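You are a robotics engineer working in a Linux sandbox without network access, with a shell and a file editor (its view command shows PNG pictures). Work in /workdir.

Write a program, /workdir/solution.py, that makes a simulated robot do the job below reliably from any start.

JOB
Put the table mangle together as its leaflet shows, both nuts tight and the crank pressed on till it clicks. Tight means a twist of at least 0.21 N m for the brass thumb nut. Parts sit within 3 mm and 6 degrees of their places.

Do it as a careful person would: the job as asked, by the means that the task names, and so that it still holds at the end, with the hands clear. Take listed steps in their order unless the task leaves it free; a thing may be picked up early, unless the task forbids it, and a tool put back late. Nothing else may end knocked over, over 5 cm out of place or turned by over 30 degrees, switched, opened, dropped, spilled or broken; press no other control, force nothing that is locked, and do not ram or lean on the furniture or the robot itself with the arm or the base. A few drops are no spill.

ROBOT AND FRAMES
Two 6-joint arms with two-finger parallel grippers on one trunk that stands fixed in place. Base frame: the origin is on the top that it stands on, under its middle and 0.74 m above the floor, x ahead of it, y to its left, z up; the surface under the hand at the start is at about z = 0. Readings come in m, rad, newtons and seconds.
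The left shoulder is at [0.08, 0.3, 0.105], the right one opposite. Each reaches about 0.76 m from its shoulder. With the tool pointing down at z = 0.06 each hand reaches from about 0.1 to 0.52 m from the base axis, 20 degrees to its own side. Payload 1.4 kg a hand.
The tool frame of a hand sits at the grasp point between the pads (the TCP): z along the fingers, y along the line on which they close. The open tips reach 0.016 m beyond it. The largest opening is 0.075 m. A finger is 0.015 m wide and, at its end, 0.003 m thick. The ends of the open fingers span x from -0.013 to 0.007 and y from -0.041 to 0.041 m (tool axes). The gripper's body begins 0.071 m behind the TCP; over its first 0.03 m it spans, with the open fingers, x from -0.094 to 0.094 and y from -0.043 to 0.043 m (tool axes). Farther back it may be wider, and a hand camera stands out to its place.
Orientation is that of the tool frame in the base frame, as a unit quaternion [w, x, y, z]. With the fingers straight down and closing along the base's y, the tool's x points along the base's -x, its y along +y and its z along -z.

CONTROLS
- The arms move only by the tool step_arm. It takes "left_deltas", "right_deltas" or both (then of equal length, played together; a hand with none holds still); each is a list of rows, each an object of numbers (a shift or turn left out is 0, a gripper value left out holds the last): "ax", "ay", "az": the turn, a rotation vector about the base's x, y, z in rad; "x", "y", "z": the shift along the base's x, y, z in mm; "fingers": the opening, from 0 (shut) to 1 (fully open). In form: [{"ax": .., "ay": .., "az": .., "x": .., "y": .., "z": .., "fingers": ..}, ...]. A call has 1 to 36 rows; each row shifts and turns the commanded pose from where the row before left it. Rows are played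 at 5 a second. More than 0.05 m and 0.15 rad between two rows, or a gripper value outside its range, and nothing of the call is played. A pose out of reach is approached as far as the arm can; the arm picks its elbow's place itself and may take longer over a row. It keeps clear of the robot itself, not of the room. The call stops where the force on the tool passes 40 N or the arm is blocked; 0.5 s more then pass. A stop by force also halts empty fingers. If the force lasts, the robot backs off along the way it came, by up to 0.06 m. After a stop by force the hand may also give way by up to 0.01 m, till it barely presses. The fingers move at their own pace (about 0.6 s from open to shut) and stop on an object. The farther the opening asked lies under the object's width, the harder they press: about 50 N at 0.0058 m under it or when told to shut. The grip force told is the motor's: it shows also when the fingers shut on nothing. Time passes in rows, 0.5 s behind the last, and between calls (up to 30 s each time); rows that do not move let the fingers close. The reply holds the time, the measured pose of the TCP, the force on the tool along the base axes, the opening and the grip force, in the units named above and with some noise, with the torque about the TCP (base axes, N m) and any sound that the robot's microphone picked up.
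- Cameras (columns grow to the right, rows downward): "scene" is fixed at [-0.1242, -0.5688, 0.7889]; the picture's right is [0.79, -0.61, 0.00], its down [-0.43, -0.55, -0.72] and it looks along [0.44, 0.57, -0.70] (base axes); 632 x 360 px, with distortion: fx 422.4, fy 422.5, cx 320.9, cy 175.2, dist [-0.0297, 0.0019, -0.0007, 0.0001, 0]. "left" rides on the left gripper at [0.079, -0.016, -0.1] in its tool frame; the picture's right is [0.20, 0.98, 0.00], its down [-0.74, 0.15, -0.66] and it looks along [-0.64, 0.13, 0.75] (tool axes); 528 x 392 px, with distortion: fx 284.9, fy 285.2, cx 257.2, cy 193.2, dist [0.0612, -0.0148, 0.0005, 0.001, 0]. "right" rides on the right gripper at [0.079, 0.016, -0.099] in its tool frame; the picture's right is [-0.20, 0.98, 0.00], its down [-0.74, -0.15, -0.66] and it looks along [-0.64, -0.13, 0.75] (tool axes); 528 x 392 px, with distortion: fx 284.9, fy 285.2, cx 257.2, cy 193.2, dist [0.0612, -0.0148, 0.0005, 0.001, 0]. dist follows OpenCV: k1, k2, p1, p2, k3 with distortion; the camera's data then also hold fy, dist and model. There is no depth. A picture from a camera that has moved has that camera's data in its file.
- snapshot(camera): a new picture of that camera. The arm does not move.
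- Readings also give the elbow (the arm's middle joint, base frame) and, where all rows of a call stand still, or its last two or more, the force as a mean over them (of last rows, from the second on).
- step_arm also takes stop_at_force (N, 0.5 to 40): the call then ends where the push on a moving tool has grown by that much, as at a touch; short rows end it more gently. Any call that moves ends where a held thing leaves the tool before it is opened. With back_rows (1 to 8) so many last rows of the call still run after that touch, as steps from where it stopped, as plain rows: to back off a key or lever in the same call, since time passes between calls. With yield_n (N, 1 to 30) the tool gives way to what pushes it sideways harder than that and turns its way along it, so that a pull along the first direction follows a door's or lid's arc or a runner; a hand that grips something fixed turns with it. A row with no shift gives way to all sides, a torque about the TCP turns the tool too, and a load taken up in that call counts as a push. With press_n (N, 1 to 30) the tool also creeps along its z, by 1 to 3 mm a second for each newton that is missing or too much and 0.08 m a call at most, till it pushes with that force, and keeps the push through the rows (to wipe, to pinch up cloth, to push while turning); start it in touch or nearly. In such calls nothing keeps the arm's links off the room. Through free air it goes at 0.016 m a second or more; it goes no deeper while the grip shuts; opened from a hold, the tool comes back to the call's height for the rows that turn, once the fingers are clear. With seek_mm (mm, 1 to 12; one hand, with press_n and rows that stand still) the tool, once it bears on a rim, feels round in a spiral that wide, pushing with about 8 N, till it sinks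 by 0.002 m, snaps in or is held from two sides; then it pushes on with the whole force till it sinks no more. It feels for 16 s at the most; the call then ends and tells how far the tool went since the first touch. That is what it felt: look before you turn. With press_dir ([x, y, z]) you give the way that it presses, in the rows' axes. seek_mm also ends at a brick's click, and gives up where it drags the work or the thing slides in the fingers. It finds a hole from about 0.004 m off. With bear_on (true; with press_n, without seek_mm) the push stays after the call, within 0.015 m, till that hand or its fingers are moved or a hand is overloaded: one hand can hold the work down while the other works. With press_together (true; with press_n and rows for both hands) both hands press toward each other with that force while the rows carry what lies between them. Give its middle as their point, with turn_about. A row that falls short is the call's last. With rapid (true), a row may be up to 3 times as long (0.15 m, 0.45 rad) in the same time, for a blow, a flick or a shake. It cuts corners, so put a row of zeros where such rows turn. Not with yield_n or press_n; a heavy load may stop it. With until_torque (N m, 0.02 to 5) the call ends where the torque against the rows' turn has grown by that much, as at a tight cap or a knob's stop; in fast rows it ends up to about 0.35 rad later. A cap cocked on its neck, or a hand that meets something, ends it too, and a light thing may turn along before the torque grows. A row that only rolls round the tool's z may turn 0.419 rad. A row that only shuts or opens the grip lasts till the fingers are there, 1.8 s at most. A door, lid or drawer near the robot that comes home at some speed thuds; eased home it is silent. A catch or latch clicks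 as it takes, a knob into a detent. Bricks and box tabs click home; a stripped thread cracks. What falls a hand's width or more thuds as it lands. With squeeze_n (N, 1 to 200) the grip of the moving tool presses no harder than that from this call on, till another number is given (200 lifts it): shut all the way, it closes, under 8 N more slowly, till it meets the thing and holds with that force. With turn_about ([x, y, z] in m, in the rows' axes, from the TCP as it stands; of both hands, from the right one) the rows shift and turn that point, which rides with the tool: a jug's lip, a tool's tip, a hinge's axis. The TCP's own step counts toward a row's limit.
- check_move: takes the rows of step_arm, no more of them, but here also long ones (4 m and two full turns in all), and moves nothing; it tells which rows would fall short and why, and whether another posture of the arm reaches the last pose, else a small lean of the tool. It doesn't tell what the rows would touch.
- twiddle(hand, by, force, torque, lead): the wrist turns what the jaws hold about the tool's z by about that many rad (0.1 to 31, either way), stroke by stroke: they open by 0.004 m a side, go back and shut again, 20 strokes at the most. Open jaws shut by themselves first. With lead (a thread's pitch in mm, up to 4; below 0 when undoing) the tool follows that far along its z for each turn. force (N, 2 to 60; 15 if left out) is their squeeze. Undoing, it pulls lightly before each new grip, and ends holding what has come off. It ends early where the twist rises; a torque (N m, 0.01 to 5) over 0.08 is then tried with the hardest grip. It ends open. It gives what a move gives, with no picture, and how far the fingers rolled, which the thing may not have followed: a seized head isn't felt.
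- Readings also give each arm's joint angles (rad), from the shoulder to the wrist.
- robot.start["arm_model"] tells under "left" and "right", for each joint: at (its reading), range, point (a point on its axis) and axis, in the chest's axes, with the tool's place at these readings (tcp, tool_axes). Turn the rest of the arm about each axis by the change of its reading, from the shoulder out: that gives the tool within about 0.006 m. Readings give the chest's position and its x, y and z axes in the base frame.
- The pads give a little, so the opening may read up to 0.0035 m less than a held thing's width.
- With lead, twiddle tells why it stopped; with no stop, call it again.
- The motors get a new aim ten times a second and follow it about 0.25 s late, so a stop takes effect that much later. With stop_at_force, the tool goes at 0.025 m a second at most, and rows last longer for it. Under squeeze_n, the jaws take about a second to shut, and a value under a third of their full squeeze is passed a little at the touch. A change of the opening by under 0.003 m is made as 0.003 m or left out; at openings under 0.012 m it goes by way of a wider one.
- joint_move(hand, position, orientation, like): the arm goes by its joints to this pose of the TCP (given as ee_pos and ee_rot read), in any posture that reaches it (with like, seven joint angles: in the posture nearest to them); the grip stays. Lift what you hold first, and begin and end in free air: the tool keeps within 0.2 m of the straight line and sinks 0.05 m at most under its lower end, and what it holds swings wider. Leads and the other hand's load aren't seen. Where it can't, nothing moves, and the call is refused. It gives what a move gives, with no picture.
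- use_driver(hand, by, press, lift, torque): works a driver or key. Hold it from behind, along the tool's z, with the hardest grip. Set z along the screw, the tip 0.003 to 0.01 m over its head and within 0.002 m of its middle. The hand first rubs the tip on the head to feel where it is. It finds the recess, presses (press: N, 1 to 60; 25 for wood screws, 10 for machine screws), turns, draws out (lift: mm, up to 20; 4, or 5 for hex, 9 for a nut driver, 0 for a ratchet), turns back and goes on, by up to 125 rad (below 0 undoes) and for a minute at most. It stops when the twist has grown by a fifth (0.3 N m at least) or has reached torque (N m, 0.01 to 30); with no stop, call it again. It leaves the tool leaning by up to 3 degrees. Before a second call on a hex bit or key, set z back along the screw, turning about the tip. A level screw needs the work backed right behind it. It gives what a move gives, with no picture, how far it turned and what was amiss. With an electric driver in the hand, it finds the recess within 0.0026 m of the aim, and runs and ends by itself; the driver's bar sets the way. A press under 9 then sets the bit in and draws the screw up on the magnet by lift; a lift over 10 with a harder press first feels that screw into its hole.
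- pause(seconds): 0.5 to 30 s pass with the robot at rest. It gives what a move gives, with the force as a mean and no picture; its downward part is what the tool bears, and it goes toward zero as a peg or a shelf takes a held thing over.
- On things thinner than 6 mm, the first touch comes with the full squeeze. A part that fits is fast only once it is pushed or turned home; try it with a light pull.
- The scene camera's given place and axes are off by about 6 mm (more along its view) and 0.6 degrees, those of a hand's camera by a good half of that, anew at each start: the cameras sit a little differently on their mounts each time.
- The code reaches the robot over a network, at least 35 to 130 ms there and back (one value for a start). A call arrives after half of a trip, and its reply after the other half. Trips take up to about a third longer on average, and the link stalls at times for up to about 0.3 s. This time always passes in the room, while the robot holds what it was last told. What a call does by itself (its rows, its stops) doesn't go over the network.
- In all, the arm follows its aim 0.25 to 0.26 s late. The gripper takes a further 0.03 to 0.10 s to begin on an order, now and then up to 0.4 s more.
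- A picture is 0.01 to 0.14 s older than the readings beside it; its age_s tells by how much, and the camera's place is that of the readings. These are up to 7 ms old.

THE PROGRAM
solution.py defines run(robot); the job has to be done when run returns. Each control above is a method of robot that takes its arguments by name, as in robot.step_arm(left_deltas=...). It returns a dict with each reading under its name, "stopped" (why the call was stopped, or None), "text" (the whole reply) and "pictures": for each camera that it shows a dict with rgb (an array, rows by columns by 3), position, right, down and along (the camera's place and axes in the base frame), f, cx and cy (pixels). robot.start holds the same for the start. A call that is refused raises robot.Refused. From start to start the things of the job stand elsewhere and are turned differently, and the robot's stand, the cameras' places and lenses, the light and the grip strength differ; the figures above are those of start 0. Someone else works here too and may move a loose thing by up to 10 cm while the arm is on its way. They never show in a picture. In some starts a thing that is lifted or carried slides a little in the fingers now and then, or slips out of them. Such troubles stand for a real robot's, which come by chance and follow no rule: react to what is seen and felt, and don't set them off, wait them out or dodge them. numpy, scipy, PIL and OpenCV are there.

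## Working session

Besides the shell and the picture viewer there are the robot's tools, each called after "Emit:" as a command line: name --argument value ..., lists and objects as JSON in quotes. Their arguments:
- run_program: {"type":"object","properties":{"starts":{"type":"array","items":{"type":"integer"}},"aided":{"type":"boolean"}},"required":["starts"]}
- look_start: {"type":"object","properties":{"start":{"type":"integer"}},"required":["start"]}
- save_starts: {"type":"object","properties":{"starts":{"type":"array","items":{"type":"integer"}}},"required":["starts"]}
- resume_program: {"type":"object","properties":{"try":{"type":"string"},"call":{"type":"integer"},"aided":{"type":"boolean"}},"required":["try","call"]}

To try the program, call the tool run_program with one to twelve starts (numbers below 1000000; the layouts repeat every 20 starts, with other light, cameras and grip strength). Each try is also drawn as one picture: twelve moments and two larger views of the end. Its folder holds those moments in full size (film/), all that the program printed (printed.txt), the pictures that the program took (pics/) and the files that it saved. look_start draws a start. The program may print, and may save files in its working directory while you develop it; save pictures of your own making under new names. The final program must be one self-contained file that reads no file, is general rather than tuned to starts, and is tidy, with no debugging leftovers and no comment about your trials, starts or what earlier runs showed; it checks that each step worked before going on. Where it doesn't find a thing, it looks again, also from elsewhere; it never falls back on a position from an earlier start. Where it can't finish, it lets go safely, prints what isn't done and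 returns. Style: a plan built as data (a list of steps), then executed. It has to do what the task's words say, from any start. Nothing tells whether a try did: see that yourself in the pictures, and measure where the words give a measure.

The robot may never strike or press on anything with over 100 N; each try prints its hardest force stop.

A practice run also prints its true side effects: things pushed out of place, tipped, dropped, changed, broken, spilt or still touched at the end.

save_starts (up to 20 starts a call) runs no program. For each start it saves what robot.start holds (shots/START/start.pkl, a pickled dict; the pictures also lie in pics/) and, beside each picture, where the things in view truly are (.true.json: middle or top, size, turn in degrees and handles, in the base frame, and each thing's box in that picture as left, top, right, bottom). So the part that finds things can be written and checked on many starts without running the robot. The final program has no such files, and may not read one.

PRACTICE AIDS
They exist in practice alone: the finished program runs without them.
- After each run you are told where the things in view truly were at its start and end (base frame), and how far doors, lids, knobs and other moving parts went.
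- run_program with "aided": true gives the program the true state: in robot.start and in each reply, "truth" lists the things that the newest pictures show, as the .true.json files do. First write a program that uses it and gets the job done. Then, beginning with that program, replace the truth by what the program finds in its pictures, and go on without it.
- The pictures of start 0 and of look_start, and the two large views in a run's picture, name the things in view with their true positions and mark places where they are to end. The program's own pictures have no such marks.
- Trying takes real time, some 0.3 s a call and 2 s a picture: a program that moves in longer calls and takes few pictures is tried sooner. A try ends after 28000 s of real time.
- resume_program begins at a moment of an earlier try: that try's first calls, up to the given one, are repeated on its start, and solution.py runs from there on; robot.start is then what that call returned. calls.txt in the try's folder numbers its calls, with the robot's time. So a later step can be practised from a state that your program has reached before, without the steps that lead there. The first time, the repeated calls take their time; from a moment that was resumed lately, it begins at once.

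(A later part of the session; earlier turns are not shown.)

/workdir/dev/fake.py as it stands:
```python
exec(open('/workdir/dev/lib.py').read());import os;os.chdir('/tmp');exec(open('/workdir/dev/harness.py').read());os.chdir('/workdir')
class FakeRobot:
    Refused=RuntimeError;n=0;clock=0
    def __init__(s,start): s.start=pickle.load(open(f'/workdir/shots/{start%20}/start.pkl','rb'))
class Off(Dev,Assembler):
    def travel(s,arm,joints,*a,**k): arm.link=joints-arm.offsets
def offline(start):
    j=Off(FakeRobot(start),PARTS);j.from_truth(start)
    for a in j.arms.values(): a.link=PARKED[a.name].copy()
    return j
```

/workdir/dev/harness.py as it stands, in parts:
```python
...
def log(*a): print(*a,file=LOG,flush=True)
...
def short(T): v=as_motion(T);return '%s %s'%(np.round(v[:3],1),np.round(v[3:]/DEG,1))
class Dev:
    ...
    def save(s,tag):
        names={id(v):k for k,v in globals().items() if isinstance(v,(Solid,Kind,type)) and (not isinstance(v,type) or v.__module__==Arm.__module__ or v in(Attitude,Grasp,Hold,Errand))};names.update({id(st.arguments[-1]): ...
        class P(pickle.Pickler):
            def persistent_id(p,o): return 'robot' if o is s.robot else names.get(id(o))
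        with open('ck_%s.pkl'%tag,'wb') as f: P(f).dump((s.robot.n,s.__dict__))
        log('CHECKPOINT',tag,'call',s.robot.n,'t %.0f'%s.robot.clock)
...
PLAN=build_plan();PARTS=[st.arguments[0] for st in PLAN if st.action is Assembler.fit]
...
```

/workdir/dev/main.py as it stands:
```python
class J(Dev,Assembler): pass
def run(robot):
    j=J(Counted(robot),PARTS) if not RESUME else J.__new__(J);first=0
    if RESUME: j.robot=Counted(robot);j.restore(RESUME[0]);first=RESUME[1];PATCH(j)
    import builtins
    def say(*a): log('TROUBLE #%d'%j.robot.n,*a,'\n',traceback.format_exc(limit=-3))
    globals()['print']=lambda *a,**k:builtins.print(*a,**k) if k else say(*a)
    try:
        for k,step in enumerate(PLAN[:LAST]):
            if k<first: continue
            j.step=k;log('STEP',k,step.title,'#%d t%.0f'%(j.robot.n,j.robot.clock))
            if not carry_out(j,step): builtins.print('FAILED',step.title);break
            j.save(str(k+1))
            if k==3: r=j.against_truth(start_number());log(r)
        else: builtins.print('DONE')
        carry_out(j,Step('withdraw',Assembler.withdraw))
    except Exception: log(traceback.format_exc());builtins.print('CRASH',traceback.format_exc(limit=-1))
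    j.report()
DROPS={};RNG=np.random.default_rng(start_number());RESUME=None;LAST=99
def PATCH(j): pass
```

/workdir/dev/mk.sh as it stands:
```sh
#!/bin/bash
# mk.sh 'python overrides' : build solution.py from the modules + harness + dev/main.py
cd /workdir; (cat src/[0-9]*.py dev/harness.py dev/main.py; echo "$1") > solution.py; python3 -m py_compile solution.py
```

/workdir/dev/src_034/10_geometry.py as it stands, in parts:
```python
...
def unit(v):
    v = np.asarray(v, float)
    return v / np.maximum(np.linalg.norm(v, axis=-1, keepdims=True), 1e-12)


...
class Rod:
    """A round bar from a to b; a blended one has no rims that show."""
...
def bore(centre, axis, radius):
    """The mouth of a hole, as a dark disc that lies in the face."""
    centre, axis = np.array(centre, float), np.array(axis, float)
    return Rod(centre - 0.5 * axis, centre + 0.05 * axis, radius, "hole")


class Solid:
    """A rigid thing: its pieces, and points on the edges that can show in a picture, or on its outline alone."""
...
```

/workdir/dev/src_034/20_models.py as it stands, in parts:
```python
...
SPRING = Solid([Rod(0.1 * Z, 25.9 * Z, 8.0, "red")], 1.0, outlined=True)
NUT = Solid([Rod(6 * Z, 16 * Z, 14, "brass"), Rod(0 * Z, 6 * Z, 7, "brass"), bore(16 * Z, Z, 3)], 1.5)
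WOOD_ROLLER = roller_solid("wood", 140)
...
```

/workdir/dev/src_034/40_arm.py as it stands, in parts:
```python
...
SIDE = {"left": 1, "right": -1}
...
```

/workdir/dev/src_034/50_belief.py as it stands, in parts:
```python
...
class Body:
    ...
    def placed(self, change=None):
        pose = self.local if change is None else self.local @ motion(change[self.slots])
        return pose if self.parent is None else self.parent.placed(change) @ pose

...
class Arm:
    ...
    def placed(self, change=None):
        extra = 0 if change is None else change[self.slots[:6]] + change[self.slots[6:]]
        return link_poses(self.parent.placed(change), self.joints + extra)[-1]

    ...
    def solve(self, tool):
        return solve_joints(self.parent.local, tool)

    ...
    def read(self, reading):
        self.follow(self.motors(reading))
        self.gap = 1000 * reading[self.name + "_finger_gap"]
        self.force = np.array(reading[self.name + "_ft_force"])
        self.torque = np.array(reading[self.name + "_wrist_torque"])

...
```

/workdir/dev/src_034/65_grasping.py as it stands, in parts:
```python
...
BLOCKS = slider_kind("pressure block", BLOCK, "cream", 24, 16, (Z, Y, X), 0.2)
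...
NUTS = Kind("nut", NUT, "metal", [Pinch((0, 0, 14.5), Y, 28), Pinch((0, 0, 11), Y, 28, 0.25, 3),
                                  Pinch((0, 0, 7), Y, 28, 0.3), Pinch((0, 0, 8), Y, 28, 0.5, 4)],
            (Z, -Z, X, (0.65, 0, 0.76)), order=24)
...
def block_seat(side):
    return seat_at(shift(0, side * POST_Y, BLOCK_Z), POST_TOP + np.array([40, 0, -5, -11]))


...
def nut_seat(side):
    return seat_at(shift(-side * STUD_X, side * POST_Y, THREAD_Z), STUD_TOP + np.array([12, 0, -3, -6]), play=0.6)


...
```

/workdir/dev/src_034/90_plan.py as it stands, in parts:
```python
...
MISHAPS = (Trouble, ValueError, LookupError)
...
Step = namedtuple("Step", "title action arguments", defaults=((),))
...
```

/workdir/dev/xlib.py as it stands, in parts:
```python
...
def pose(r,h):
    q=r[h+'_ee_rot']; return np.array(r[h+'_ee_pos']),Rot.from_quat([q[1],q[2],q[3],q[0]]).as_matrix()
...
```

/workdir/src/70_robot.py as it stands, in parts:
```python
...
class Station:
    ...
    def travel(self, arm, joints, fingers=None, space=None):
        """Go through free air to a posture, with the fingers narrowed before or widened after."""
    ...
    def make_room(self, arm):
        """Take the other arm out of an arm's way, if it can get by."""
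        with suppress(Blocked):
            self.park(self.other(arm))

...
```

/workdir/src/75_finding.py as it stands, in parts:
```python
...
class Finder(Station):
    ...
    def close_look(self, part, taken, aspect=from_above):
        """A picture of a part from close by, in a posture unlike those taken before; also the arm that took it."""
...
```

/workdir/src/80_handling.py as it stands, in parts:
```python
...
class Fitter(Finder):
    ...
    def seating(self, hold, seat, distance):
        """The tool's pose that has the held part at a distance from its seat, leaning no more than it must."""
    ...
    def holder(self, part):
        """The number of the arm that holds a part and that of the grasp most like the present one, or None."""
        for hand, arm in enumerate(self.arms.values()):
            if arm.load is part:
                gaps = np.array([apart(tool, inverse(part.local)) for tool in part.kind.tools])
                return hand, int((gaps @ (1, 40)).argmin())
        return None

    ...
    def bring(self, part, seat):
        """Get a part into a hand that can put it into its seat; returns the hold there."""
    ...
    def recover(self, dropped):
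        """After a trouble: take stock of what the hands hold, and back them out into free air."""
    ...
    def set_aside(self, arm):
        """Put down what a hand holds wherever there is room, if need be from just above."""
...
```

```bash
cd /workdir && nproc && cat dev/rp.py | head -60 && grep -n "def bore" -A12 src/10_geometry.py && (time (python3 dev/y8.py 0 nut > /tmp/n0.txt & python3 dev/y8.py 1 nut > /tmp/n1.txt; wait)) 2>&1 | grep real; sort -n /tmp/n0.txt /tmp/n1.txt
```

```text
2
# replay helpers: scan(j,run,file) sets the state of a saved scan and returns arm, shot
exec(open('/workdir/dev/ck.py').read())
def scan_files(run): return sorted(glob.glob(f'/workdir/runs/{run}/scans/*_0.pkl'),key=lambda f:int(f.split('/')[-1].split('_')[0]))
def load_scan(j,f):
    d=pickle.load(open(f,'rb'))
    for h,a in j.arms.items():
        a.link=d['link'][h];a.error,a.parent.local,a.camera.local,a.gap=d['arms'][h]
    pool=[j.frame,j.rest,*j.parts];j.things=[]
    for name,T in d['things']:
        b=next(p for p in pool if p.name==name);pool.remove(b);b.parent=None;b.local=T;j.things.append(b)
    sh=Shot(d['pic']);return j.arms[d['hand']],sh,int(f.split('/')[-1].split('_')[0])
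229:def bore(centre, axis, radius):
230-    """The mouth of a hole, as a dark disc that lies in the face."""
231-    centre, axis = np.array(centre, float), np.array(axis, float)
232-    return Rod(centre - 0.5 * axis, centre + 0.05 * axis, radius, "hole")
233-
234-
235-class Solid:
236-    """A rigid thing: its pieces, and points on the edges that can show in a picture, or on its outline alone."""
237-
238-    def __init__(self, pieces, spacing, outlined=False):
239-        self.pieces, self.spacing = pieces, spacing
240-        self.colours = np.array([piece.colour for piece in pieces] + [""])
241-        self.blended = np.array([piece.blended or outlined for piece in pieces])
real	1m47.065s
2 0.71 18 b-2 | 0.68 163 b2 | 0.58 27 b-1
3 0.60 4 b-10! | 0.57 176 b-4 | 0.48 38 b-8!
4 0.68 90 b-1 | 0.45 45 b-1 | 0.33 50 b-0
5 0.66 4 b-8 | 0.59 175 b-2 | 0.36 62 b-6
6 0.73 4 b-10! | 0.67 175 b-5! | 0.51 38 b-5
7 0.51 92 b7 | 0.49 94 b7 | 0.44 10 b10
8 0.89 2 b1 | 0.60 178 b7 | 0.52 74 b-3
9 0.73 4 b-1 | 0.46 178 b3 | 0.43 43 b-4
10 0.80 1 b1 | 0.57 179 b6 | 0.40 57 b1
```

```bash
cd /workdir && python3 - <<'E'
p='src/20_models.py';s=open(p).read()
old='''NUT = Solid([Rod(6 * Z, 16 * Z, 14, "brass"), Rod(0 * Z, 6 * Z, 7, "brass"), bore(16 * Z, Z, 3)], 1.5)'''
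new='''NUT = Solid([Rod(6 * Z, 16 * Z, 14, "brass"), Rod(0 * Z, 6 * Z, 7, "brass"), bore(16 * Z, Z, 3), bore(0 * Z, -Z, 3)], 1.5)'''
assert old in s;open(p,'w').write(s.replace(old,new))
E
cat dev/ck.py | head -30; (python3 dev/y8.py 0 nut > /tmp/n0.txt & python3 dev/y8.py 1 nut > /tmp/n1.txt; wait); sort -n /tmp/n0.txt /tmp/n1.txt
```

```text
exec(open('/workdir/dev/fake.py').read())
def ck(run,k):
    j=Off.__new__(Off);j.robot=FakeRobot(int(run.split('start')[-1]));j.restore(f'/workdir/runs/{run}/ck_{k}.pkl');return j
2 0.71 18 b-2 | 0.70 162 b2 | 0.55 33 b-2
3 0.59 178 b-3 | 0.58 4 b-10! | 0.41 117 b-8
4 0.68 90 b-1 | 0.44 45 b-1 | 0.36 46 b-3
5 0.65 4 b-8 | 0.60 177 b-3 | 0.46 46 b-8!
6 0.72 3 b-10! | 0.70 179 b-5! | 0.52 42 b-10!
7 0.52 92 b5 | 0.49 93 b7 | 0.44 10 b10
8 0.89 2 b1 | 0.56 178 b7 | 0.46 71 b2
9 0.74 4 b-1 | 0.45 178 b3 | 0.45 71 b-6
10 0.80 1 b1 | 0.51 179 b7 | 0.43 57 b0
```

```bash
cd /workdir && sed -n 235,302p src/10_geometry.py; sed -n 95,264p src/30_vision.py
```

```text
class Solid:
    """A rigid thing: its pieces, and points on the edges that can show in a picture, or on its outline alone."""

    def __init__(self, pieces, spacing, outlined=False):
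        self.pieces, self.spacing = pieces, spacing
        self.colours = np.array([piece.colour for piece in pieces] + [""])
        self.blended = np.array([piece.blended or outlined for piece in pieces])
        self.corners = np.vstack([piece.corners for piece in pieces])
        self.extents = np.ptp(self.corners, axis=0)
        self.spans = np.maximum(np.roll(self.extents, 1), np.roll(self.extents, 2))
        self.middles = np.array([piece.corners.mean(0) for piece in pieces])
        self.radii = np.array([np.linalg.norm(piece.corners - middle, axis=1).max()
                               for piece, middle in zip(pieces, self.middles)])
        found = [self._open_creases(index) for index in range(len(pieces))]
        self.points, self.tangents, self.owners = (np.concatenate(part) for part in zip(*found))

    def _open_creases(self, index):
        """A piece's edges without those that are buried or lie in a flat face."""
        piece = self.pieces[index]
        points, tangents = piece.creases(self.spacing)
        if piece.blended:
            keep = np.zeros(len(points), bool)
        elif piece.colour == "hole":
            keep = (points - piece.a) @ piece.axis > piece.length / 2
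        else:
            u = unit(np.cross(tangents, (0.31, 0.57, 0.76)))
            v = np.cross(tangents, u)
            ring = np.stack([points + 0.3 * (math.cos(a) * u + math.sin(a) * v)
                             for a in np.linspace(0.1, 0.1 + 2 * math.pi, 24, endpoint=False)], 1)
            filled = (self.distance(ring) < 0.02).mean(1)
            keep = (filled < 0.8) & (np.abs(filled - 0.5) > 0.14)
        return points[keep], tangents[keep], np.full(keep.sum(), index)

    @cached_property
    def surface(self):
        return thinned(np.vstack([piece.surface(2.5) for piece in self.pieces]), 1.8)

    @cached_property
    def marks(self):
        """A few points, far apart, that stand for the whole."""
        marks = [self.points[0]]
        for _ in range(23):
            marks.append(self.points[cdist(self.points, marks).min(1).argmax()])
        return np.array(marks)

    def distance(self, points):
        return np.min([piece.distance(points) for piece in self.pieces], 0)

    def cast(self, eye, rays):
        """For unit rays: how far to the first piece, and which it is (-1: none)."""
        depth, which = np.full(len(rays), np.inf), np.full(len(rays), -1)
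        offsets = self.middles - eye
        passing = (offsets ** 2).sum(1) - (rays @ offsets.T) ** 2 < self.radii ** 2
        for index in np.flatnonzero(passing.any(0)):
            rows = np.flatnonzero(passing[:, index])
            entry = self.pieces[index].entry(eye, rays[rows])
            nearer = entry < depth[rows]
            depth[rows[nearer]], which[rows[nearer]] = entry[nearer], index
        return depth, which

    def edges(self, eye):
        """Points, directions and pieces of all edges and outlines, seen or hidden."""
        found = [(self.points, self.tangents, self.owners)]
        for index, piece in enumerate(self.pieces):
            if isinstance(piece, Rod) and piece.length > 2:
                line = piece.outline(eye, self.spacing)
                found.append((line, np.tile(piece.axis, (len(line), 1)), np.full(len(line), index)))
        return (np.concatenate(part) for part in zip(*found))
        flat = (np.asarray(pixels, float) - self.centre) / self.focal
        return unit(np.concatenate([flat, np.ones(flat.shape[:-1] + (1,))], -1))

    def shows(self, points, border=4):
        pixels = np.clip(self.project(points), 0, self.size - 1).astype(int)
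        return (points[..., 2] > 25) & (self.margin[pixels[..., 1], pixels[..., 0]] > border)


def cast_all(placed, rays):
    """Depth and colour of the first solid along rays from the camera."""
    depth, colour = np.full(len(rays), np.inf), np.full(len(rays), "", "U8")
    for solid, pose in placed:
        found, which = solid.cast(inverse(pose)[:3, 3], rays @ pose[:3, :3])
        nearer = found < depth
        depth[nearer], colour[nearer] = found[nearer], solid.colours[which[nearer]]
    return depth, colour


def unblocked(placed, points):
    """Which points, in the camera's frame, have no solid in front of them."""
    return cast_all(placed, unit(points))[0] > np.linalg.norm(points, axis=1) - 4


def visible_edges(shot, solid, pose, others=(), most=700, guard=2.5):
    """The edges of a solid that show, with the colours to be expected on their two sides."""
    points, tangents, owners = solid.edges(inverse(pose)[:3, 3])
    seen = apply(pose, points)
    pixels = shot.project(seen)
    along = shot.project(seen + 0.1 * tangents @ pose[:3, :3].T) - pixels
    distance = np.linalg.norm(seen, axis=1)
    foreshortening = np.linalg.norm(along, axis=1) * distance / (0.1 * shot.focal[0])
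    rows = np.flatnonzero(shot.shows(seen) & (foreshortening > 0.25))
    rows = rows[cast_all([(solid, pose)], unit(seen[rows]))[0] > distance[rows] - 0.4]
    normals = unit(along[rows][:, ::-1] * (1, -1))

    def beside(gap):
        return shot.rays(np.vstack([pixels[rows] - gap * normals, pixels[rows] + gap * normals]))

    if len(others) and len(rows):
        free = (cast_all(others, beside(guard))[0].reshape(2, -1) > distance[rows] - 1.0).all(0)
        rows, normals = rows[free], normals[free]
    if len(rows) > most:
        pick = np.random.default_rng(0).permutation(len(rows))[:most]
        rows, normals = rows[pick], normals[pick]
    inner, outer = cast_all([(solid, pose), *others], beside(1.8))[1].reshape(2, -1)
    real = (inner != outer) | ~solid.blended[owners[rows]]
    rows = rows[real]
    return Edges(points[rows], owners[rows], pixels[rows], normals[real], inner[real], outer[real])


def edge_profiles(shot, edges, reach):
    """Along each edge's normal: how strong a step there is, and how well its colours suit."""
    offsets = np.arange(-reach - 2, reach + 2.01, PROFILE_STEP)
    line = edges.pixels[:, None] + offsets[:, None] * edges.normals[:, None]
    tangent = edges.normals[:, None, ::-1] * (1, -1)
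    tone = sum(sample(shot.tone, line + side * tangent) for side in (-1.0, 0.0, 1.0)) / 3
    step = tone[:, 5:-3] - tone[:, 3:-5]
    strength = np.linalg.norm(step, axis=2)
    level = tone[:, 4:-4, 0]
    suits = np.ones_like(strength)
    for colour in set(edges.inner) | set(edges.outer):
        for own, other, sign in ((edges.inner, edges.outer, 1), (edges.outer, edges.inner, -1)):
            rows = np.flatnonzero(own == colour)
            if not len(rows) or colour == "":
                continue
            if colour == "hole":
                suits[rows] *= np.where(sign * step[rows, :, 0] > 0, 1.0, 0.2)
                continue
            member = sample(shot.mask(colour), line[rows])
            here, there = (member[:, :-8], member[:, 8:])[::sign]
            suits[rows] *= 0.12 + 0.88 * here
            differs = (other[rows] != colour) & (other[rows] != "hole")
            if colour not in NEUTRAL:
                suits[rows[differs]] *= 1 - np.where(other[rows[differs], None] == "", 0.7, 0.3) * there[differs]
    salient = strength ** 2 / (strength ** 2 + (2.5 + 0.022 * level) ** 2)
    peaks = np.zeros_like(suits)
    middle, before, after = strength[:, 1:-1], strength[:, :-2], strength[:, 2:]
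    dominant = np.sqrt(strength / (cv2.dilate(strength, np.ones((1, 15), np.uint8)) + 1e-6))
    peaks[:, 1:-1] = ((middle >= before) & (middle > after)) * (salient * suits * dominant)[:, 1:-1]
    places = np.tile(offsets[4:-4], (len(peaks), 1))
    bend = np.maximum(2 * middle - before - after, 1e-6)
    places[:, 1:-1] += PROFILE_STEP * np.clip(0.5 * (after - before) / bend, -1, 1)
    return places, peaks


def pick_peaks(places, peaks, expected, width):
    """For each edge the place and the worth of the best step near where it is expected."""
    worth = peaks * np.exp(-0.5 * ((places - expected[:, None]) / width) ** 2)
    rows, best = np.arange(len(peaks)), worth.argmax(1)
    return places[rows, best], peaks[rows, best] * (worth[rows, best] > 0.02)


Fit = namedtuple("Fit", "values information support weakest count")


def fit_edges(shot, placing, covariance, others=(), start=None, rounds=4, most=700):
    """Find the values for which placing(values), a list of (solid, pose in the camera), suits the picture.

    The values are expected round zero with the given covariance. The result tells how much the picture
    alone says about them, and which share of the edges in view were found where they belong: of all,
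    and of those in the direction that fared worst.
    """
    size = len(covariance)
    prior = np.linalg.inv(covariance)
    values = np.zeros(size) if start is None else np.array(start, float)
    root = np.linalg.cholesky(covariance)
    generator = np.random.default_rng(1)
    for index in range(rounds):
        placed = placing(values)
        nudged = [placing(values + 1e-3 * root[:, k]) for k in range(size)]
        found, slopes = [], []
        for k, (solid, pose) in enumerate(placed):
            edges = visible_edges(shot, solid, pose, [*placed[:k], *placed[k + 1:], *others], most // len(placed))
            found.append(edges)
            slopes.append(np.stack([((shot.project(apply(near[k][1], edges.points)) - edges.pixels)
                                     * edges.normals).sum(1) / 1e-3 for near in nudged], 1))
        edges = Edges(*(np.concatenate(part) for part in zip(*found)))
        if len(edges.points) < 8:
            return Fit(values, np.zeros((size, size)), 0.0, 0.0, len(edges.points))
        slope = np.vstack(slopes) @ np.linalg.inv(root)
        scale = (1.0, 0.3)[index] if index < min(2, rounds - 2) else 0.0
        reach = int(np.clip(2.8 * scale * np.percentile(np.linalg.norm(slope @ root, axis=1), 80), 5, 60))
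        places, peaks = edge_profiles(shot, edges, reach)
        change = np.zeros(size)
        if scale:
            change = search_peaks(peaks, reach, slope, scale * root, values, prior, generator)
        for width in (2.5, 1.6, 1.1, 0.9) if index < rounds - 1 else (1.1, 0.9, 0.9):
            target, worth = pick_peaks(places, peaks, slope @ change, width)
            weight = worth / (1 + ((target - slope @ change) / (0.55 * width)) ** 2) ** 2
            information = slope.T @ (slope * weight[:, None]) / 0.7 ** 2
            change = np.linalg.solve(information + prior, slope.T @ (weight * target) / 0.7 ** 2 - prior @ values)
        values = values + change
    hits = worth * (np.abs(target - slope @ change) < 1.1)
    facing = (edges.normals @ circle(np.zeros(3), Z, 1, 0.4)[0][:, :2].T) ** 2
    return Fit(values, information, hits.mean(), (hits @ facing / (facing.sum(0) + 0.1)).min(), len(hits))


def best_fit(shot, solid, pose, covariance, others, enough):
    """Fit a solid's pose from several beginnings, till enough of its edges are found."""
    most, fits = 700 + 500 * (solid is FRAME), []
    for start in (None, *np.random.default_rng(0).multivariate_normal(np.zeros(6), covariance, 5)):
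        fits.append(fit_edges(shot, lambda v: [(solid, pose @ motion(v))], covariance, others, start, most=most))
        if fits[-1].support > enough or fits[0].count < FEW_EDGES:
            break
    plenty = 0.7 * fits[0].count + 1
    return max(fits, key=lambda fit: fit.support * (fit.count >= FEW_EDGES) * min(1, fit.count / plenty))


def search_peaks(peaks, reach, slope, root, values, prior, generator):
    """Random search for the change of the values that lays most edges on steps."""
    rows = generator.permutation(len(peaks))[:260]
    peaks, slope = peaks[rows].astype(np.float32), slope[rows]
    changes = generator.normal(size=(1500, len(values))) @ root.T
    changes[0] = 0
    blur = max(1.2, reach / 9)
    for _ in range(7):
        half = int(2.5 * blur / PROFILE_STEP)
        bell = np.exp(-0.5 * (np.arange(-half, half + 1) * PROFILE_STEP / blur) ** 2).astype(np.float32)
        field = np.exp(cv2.dilate(np.log(peaks + 1e-3), np.ones((1, 3), np.uint8)))
        field = np.minimum(cv2.filter2D(field, -1, bell[None] / 3, borderType=cv2.BORDER_CONSTANT), 1.0)
        field[:, [0, -1]] = field.mean() / 2
        columns = np.clip((changes @ slope.T + reach) / PROFILE_STEP + 0.5, 0, field.shape[1] - 1).astype(int)
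        total = values + changes
        score = field[np.arange(len(rows)), columns].mean(1) - 0.004 * ((total @ prior) * total).sum(1)
        best = changes[np.argsort(-score)[:25]]
        root = root * 0.62
        changes = np.repeat(best, 30, 0) + generator.normal(size=(750, len(values))) @ root.T * 0.6
        changes[:25] = best
        blur = max(0.9, blur * 0.7)
    return best[0]
```

```bash
cd /workdir && cat dev/drop.py; echo -----; cat dev/lie.py; echo ----; cat dev/y6.py; echo ----; ls runs | tail -30; grep -n "def viewpoints" -A28 src/*.py; df -h /workdir | tail -1
```

```text
# offline: can a dropped part be brought to its seat?  drop.py steps count [seed]
exec(open('/workdir/dev/fake.py').read())
STEPS=[('bR',BEARINGS,bearing_seat(-1)),('bL',BEARINGS,bearing_seat(1)),('wood',WOOD_ROLLERS,roller_seat(WOOD_Z)),('rub',RUBBER_ROLLERS,roller_seat(RUBBER_Z)),('pR',BLOCKS,block_seat(-1)),('pL',BLOCKS,block_seat(1)),
 ('sR',SPRINGS,spring_seat(-1)),('sL',SPRINGS,spring_seat(1)),('beam',BEAMS,beam_seat()),('nR',NUTS,nut_seat(-1)),('nL',NUTS,nut_seat(1)),('fF',BOARDS,board_seat(-1)),('fB',BOARDS,board_seat(1)),('crank',CRANKS,crank_seat())]
def dropped(name,r,n):
    g=np.random.default_rng(n);s=int(g.integers(20));j=offline(s)
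    for a in j.arms.values():
        idx=np.r_[a.parent.slots,a.slots[:6]];v=0.8*g.multivariate_normal(np.zeros(12),j.belief.covariance[np.ix_(idx,idx)]);a.parent.local=a.parent.local@motion(v[:6]);a.error[:6]=v[6:]
    for nm,kind,seat in STEPS:
        parts=[t for t in j.things if getattr(t,'kind',None) is kind and t.seat is None]
        if not parts: 
            if nm==name: return None
            continue
        part=parts[0]
        if nm==name: break
        part.local=j.frame.placed()@seat.pose;part.seat=seat
    a,b=part.middle,apply(j.frame.placed(),seat.pose[:3,3]);others=[t for t in j.things if t is not part]
    for _ in range(200):
        p=a+g.uniform(0,1)*(b-a)+g.normal(0,35,3);base=shift(*p[:2])@turn(Z,g.uniform(0,6.28) if kind.size<150 else heading(part.local)+g.normal(0,.4))@kind.rests[r]
        for z in (0,6,14):
            T=shift(z=z+.05)@base;pts=apply(T,kind.load)
            if all(t.solid.distance(apply(inverse(t.placed()),pts)).min()>0 for t in others) and (z>0 or abs(apply(inverse(j.rest.local),pts)/(63,165,1e9)).max(1).min()>1):
                if z==0 or any(t.solid.distance(apply(inverse(t.placed()),apply(T,kind.middle)*(1,1,0)+(z-.3)*Z))<0 for t in others):
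                    part.local=T@motion(g.normal(size=6)*sigmas(.3,1));part.upset=True;return j,part,seat,s,z
if __name__=='__main__' and sys.argv[1:]:
  for name in sys.argv[1].split(','):
    name,_,rs=name.partition(':');kind=[k for n,k,_ in STEPS if n==name][0]
    for r in map(int,rs) if rs else range(len(kind.rests)):
        ok=[];t=time.time()
        for n in range(int(sys.argv[2])):
            d=dropped(name,r,n)
            if d is None: continue
            j,part,seat,s,z=d;j.attempt=6
            try: j.plan_moves(part,seat);ok.append(j.last_plan.split()[1])
            except Trouble:
                picks=sum(len(lifting_holds(j.space(a,(part,),parked=True),kind,dict(enumerate(kind.grasps)),part.placed())) for a in j.arms.values())
                try: j.plan_nudge(part);ok.append('nudge');continue
                except Trouble: pass
                ok.append('NO%d(%s z%d%s)'%(n,'pick' if not picks else 'chain',z,' %.0f,%.0f'%tuple(apply(inverse(j.frame.placed()),part.middle)[:2]) if not picks else ''))
        print(name,r,'%.0f%% %.1fs'%(100*np.mean([not o.startswith('NO') for o in ok]),(time.time()-t)/len(ok)),' '.join(ok),flush=True)
-----
LAST=6;CLEAR_LEAD=0.15
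class J(Dev,Assembler):
    lies=None
    def locate(s,part):
        if s.lies is None or s.lies[0]!=s.step: s.lies=[s.step,1+(start_number()+s.step)%2,0]
        part.upset=True;super().locate(part)
    def find_notch(s,part):
        super().find_notch(part)
        if s.lies[2]<s.lies[1] and abs(part.local[2,1])<0.5 and part.local[2,2]>-0.5:
            q=2 if s.lies[2] and part.local[2,2]<0.5 else 1;s.lies[2]+=1;pv=shift(z=12);T=part.local@pv@turn(Y,q*math.pi/2)@inverse(pv)
            T=shift(z=bottom(BEARINGS,part.local)-bottom(BEARINGS,T))@T;log('  LIE',upname(part.local),'->',upname(T));s.suppose(part,None,T,sigmas((2,2,1.5),(1,1,2)))
    def put_down(s,arm,hold):
        part=arm.load;super().put_down(arm,hold);part.upset=True
----
# the notch checks of a run: pictures with the verdicts
exec(open('/workdir/dev/rp.py').read())
import re
Off.noted=lambda *a:None;Off.picture=Finder.picture
def checks(prefix):
    for f in sorted(glob.glob(f'/workdir/runs/{prefix}_*/log.txt')):
        run=f.split('/')[-2];cur=[]
        for l in open(f):
            m=re.match(r'\s*NOTCH #(\d+) (\S+) \[([^\]]*)\]',l)
            if m: cur.append((int(m.group(1)),np.array(m.group(3).split(),float)))
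            elif cur and re.match(r'\s*(LIE|PLAN|TROUBLE)',l): yield run,cur;cur=[]
def quarters(pose):
    pv=shift(z=12);t=[pose@pv@turn(Y,q*math.pi/2)@inverse(pv) for q in range(4)]
    return [shift(z=bottom(BEARINGS,pose)-bottom(BEARINGS,e))@e for e in t]
def load_check(run,cur):
    j=ck(run,4);pics=[]
    for n,_ in cur:
        arm,sh,_=load_scan(j,f'/workdir/runs/{run}/scans/{n}_0.pkl');sh.n=n;pics.append(j.picture(arm,sh))
    return pics,pickle.load(open(f'/workdir/runs/{run}/scans/{cur[0][0]}_notch.pkl','rb'))
if __name__=='__main__':
  ims=[]
  for k,(run,cur) in enumerate(checks(sys.argv[1])):
    pics,pose=load_check(run,cur);row=[]
    for p in pics[:2]:
        seen=apply(inverse(p.camera)@pose,BEARINGS.middle);u=p.shot.project(seen);w=int(56*285/seen[2])
        upv=p.shot.project(seen+p.camera[2,:3])-u;M=cv2.getRotationMatrix2D(tuple(map(float,u)),np.degrees(math.atan2(upv[0],-upv[1])),110/w);M[:,2]+=55-u
        im=cv2.warpAffine(np.clip(p.shot.rgb,0,255).astype(np.uint8),M,(110,110),flags=cv2.INTER_CUBIC)[:,:,::-1];row.append((255*(im/255)**.7).astype(np.uint8))
    im=np.hstack(row).copy();s=cur[-1][1];cv2.putText(im,'%d %s#%d %s %.2f/%.2f'%(k,run[-3:],cur[-1][0],upname(quarters(pose)[s.argmax()])[:2],s.max()/len(cur),np.diff(np.sort(s))[-1]),(2,12),0,.42,(0,255,255));ims.append(cv2.copyMakeBorder(im,0,4,0,8,0))
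  tile(ims,6,'/tmp/a.png')
----
034_start605
034_start606
034_start607
034_start608
034_start609
034_start610
034_start611
035_start612
035_start613
035_start614
035_start615
035_start616
035_start617
035_start618
035_start619
035_start722
035_start725
035_start728
035_start731
036_start616
037_start601
037_start603
037_start605
037_start607
037_start609
037_start613
037_start614
037_start616
037_start618
037_start619
src/60_planning.py:138:def viewpoints(arm, target, distances):
src/60_planning.py-139-    """Joint angles from which the camera sees a point just beyond the fingertips, or beside them."""
src/60_planning.py-140-    rays = [(unit([0, -0.2, 1]), 15), (unit([-0.6, -0.3, 1]), 40), (unit([0.6, -0.3, 1]), 40)]
src/60_planning.py-141-    dips = 12, 25, 40, 55, 70
src/60_planning.py-142-    rolls = np.array([turn(Z, roll) @ turn(unit(np.cross(ray, Z)), math.acos(ray[2]))
src/60_planning.py-143-                      for ray, step in rays for roll in np.arange(0, 360, step) * DEG]) @ inverse(arm.camera.local)
src/60_planning.py-144-    eyes = np.array([shift(*target) @ turn(Z, bearing) @ turn(Y, (90 + dip) * DEG) @ shift(z=-distance)
src/60_planning.py-145-                     for bearing, dip, distance in product(np.arange(0, 360, 15) * DEG, dips, distances)])
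src/60_planning.py-146-    joints = arm.solve(eyes[:, None] @ rolls)
src/60_planning.py-147-    return joints[(arm.room(joints) > 0.08) & (np.abs(joints[..., 0]) < 2.1)]
src/60_planning.py-148-
src/60_planning.py-149-
src/60_planning.py-150-@lru_cache(maxsize=None)
src/60_planning.py-151-def open_sight(hand):
src/60_planning.py-152-    """On a grid of directions from the camera: which of them pass the open fingers and the palm."""
src/60_planning.py-153-    flat = np.stack(np.meshgrid(np.arange(-45, 46), np.arange(-33, 34), indexing="ij"), -1).reshape(-1, 2) / 50
src/60_planning.py-154-    back = inverse(camera_mount(hand))
src/60_planning.py-155-    depth = cast_all([(fingers_solid(FULL_GAP), back), (OWN_PALM, back)], unit(np.c_[flat, np.ones(len(flat))]))[0]
src/60_planning.py-156-    passing = np.isinf(depth).reshape(91, 67).astype(np.uint8)
src/60_planning.py-157-    return cv2.erode(passing, np.ones((7, 7)), borderType=cv2.BORDER_CONSTANT, borderValue=0).astype(bool)
src/60_planning.py-158-
src/60_planning.py-159-
src/60_planning.py-160-def unhidden(hand, seen):
src/60_planning.py-161-    """Which points, in the camera's frame, show well inside the picture and beside the fingers."""
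src/60_planning.py-162-    cells = np.clip(np.round(50 * seen[..., :2] / np.maximum(seen[..., 2:], 1)) + (45, 33), 0, (90, 66)).astype(int)
src/60_planning.py-163-    return open_sight(hand)[cells[..., 0], cells[..., 1]] & (seen[..., 2] > 40)
src/60_planning.py-164-
src/60_planning.py-165-
src/60_planning.py-166-def sharpness(doubt, marks, eyes, shown):
/dev/vda        252G   30G   52G  37% /
```

```bash
cd /workdir && cat > dev/toss.py <<'E'
class J(Dev,Assembler):
    def locate(s,part):
        super().locate(part)
        if part.upset and part.kind in (NUTS,BLOCKS):
            taken={h:[] for h in SIDE};pose=part.placed()
            asp=(lambda w:-2*np.abs(w[:,2]-0.35)) if part.kind is NUTS else (lambda w:2*np.minimum(np.abs(w@pose[:3,1]),0.8)+np.minimum(w[:,2],0.4))
            ns=[]
            for k in range(2):
                p=s.close_look(part,taken,asp)[0];ns.append(p.shot.n);pickle.dump(pose,open('scans/%d_side.pkl'%p.shot.n,'wb'))
                w=unit(p.camera[:3,3]-pose[:3,3]);log('   LOW #%d up %.2f d %.0f'%(p.shot.n,w[2],np.linalg.norm(p.camera[:3,3]-pose[:3,3])))
            log('   SIDE',ns,part.name,short(pose))
    def toss(s,kind,seat,n,times):
        part=[p for p in s.parts if p.kind is kind][n]
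        for k in range(times):
            try:
                DROPS[s.step]=1
                hold=s.bring(part,seat);s.make_room(hold.arm);s.travel(hold.arm,hold.arm.solve(s.seating(hold,seat,seat.hover)));s.set_aside(hold.arm)
            except MISHAPS as t: print('toss',t);s.recover(isinstance(t,Dropped))
        DROPS[s.step]=0
        with suppress(*MISHAPS):
            if s.holder(part): s.set_aside(part.parent)
            s.locate(part)
        s.errand=None
PLAN[4:]=[Step('toss',J.toss,(NUTS,nut_seat(-1),0,2)),Step('toss',J.toss,(NUTS,nut_seat(1),1,2)),Step('toss',J.toss,(BLOCKS,block_seat(-1),0,1)),Step('toss',J.toss,(BLOCKS,block_seat(1),1,1))]
def _save(s,tag):
    if tag=='4': Dev.save(s,tag)
J.save=_save
E
dev/mk.sh "$(cat dev/toss.py)" && echo ok
```

```text
ok
```

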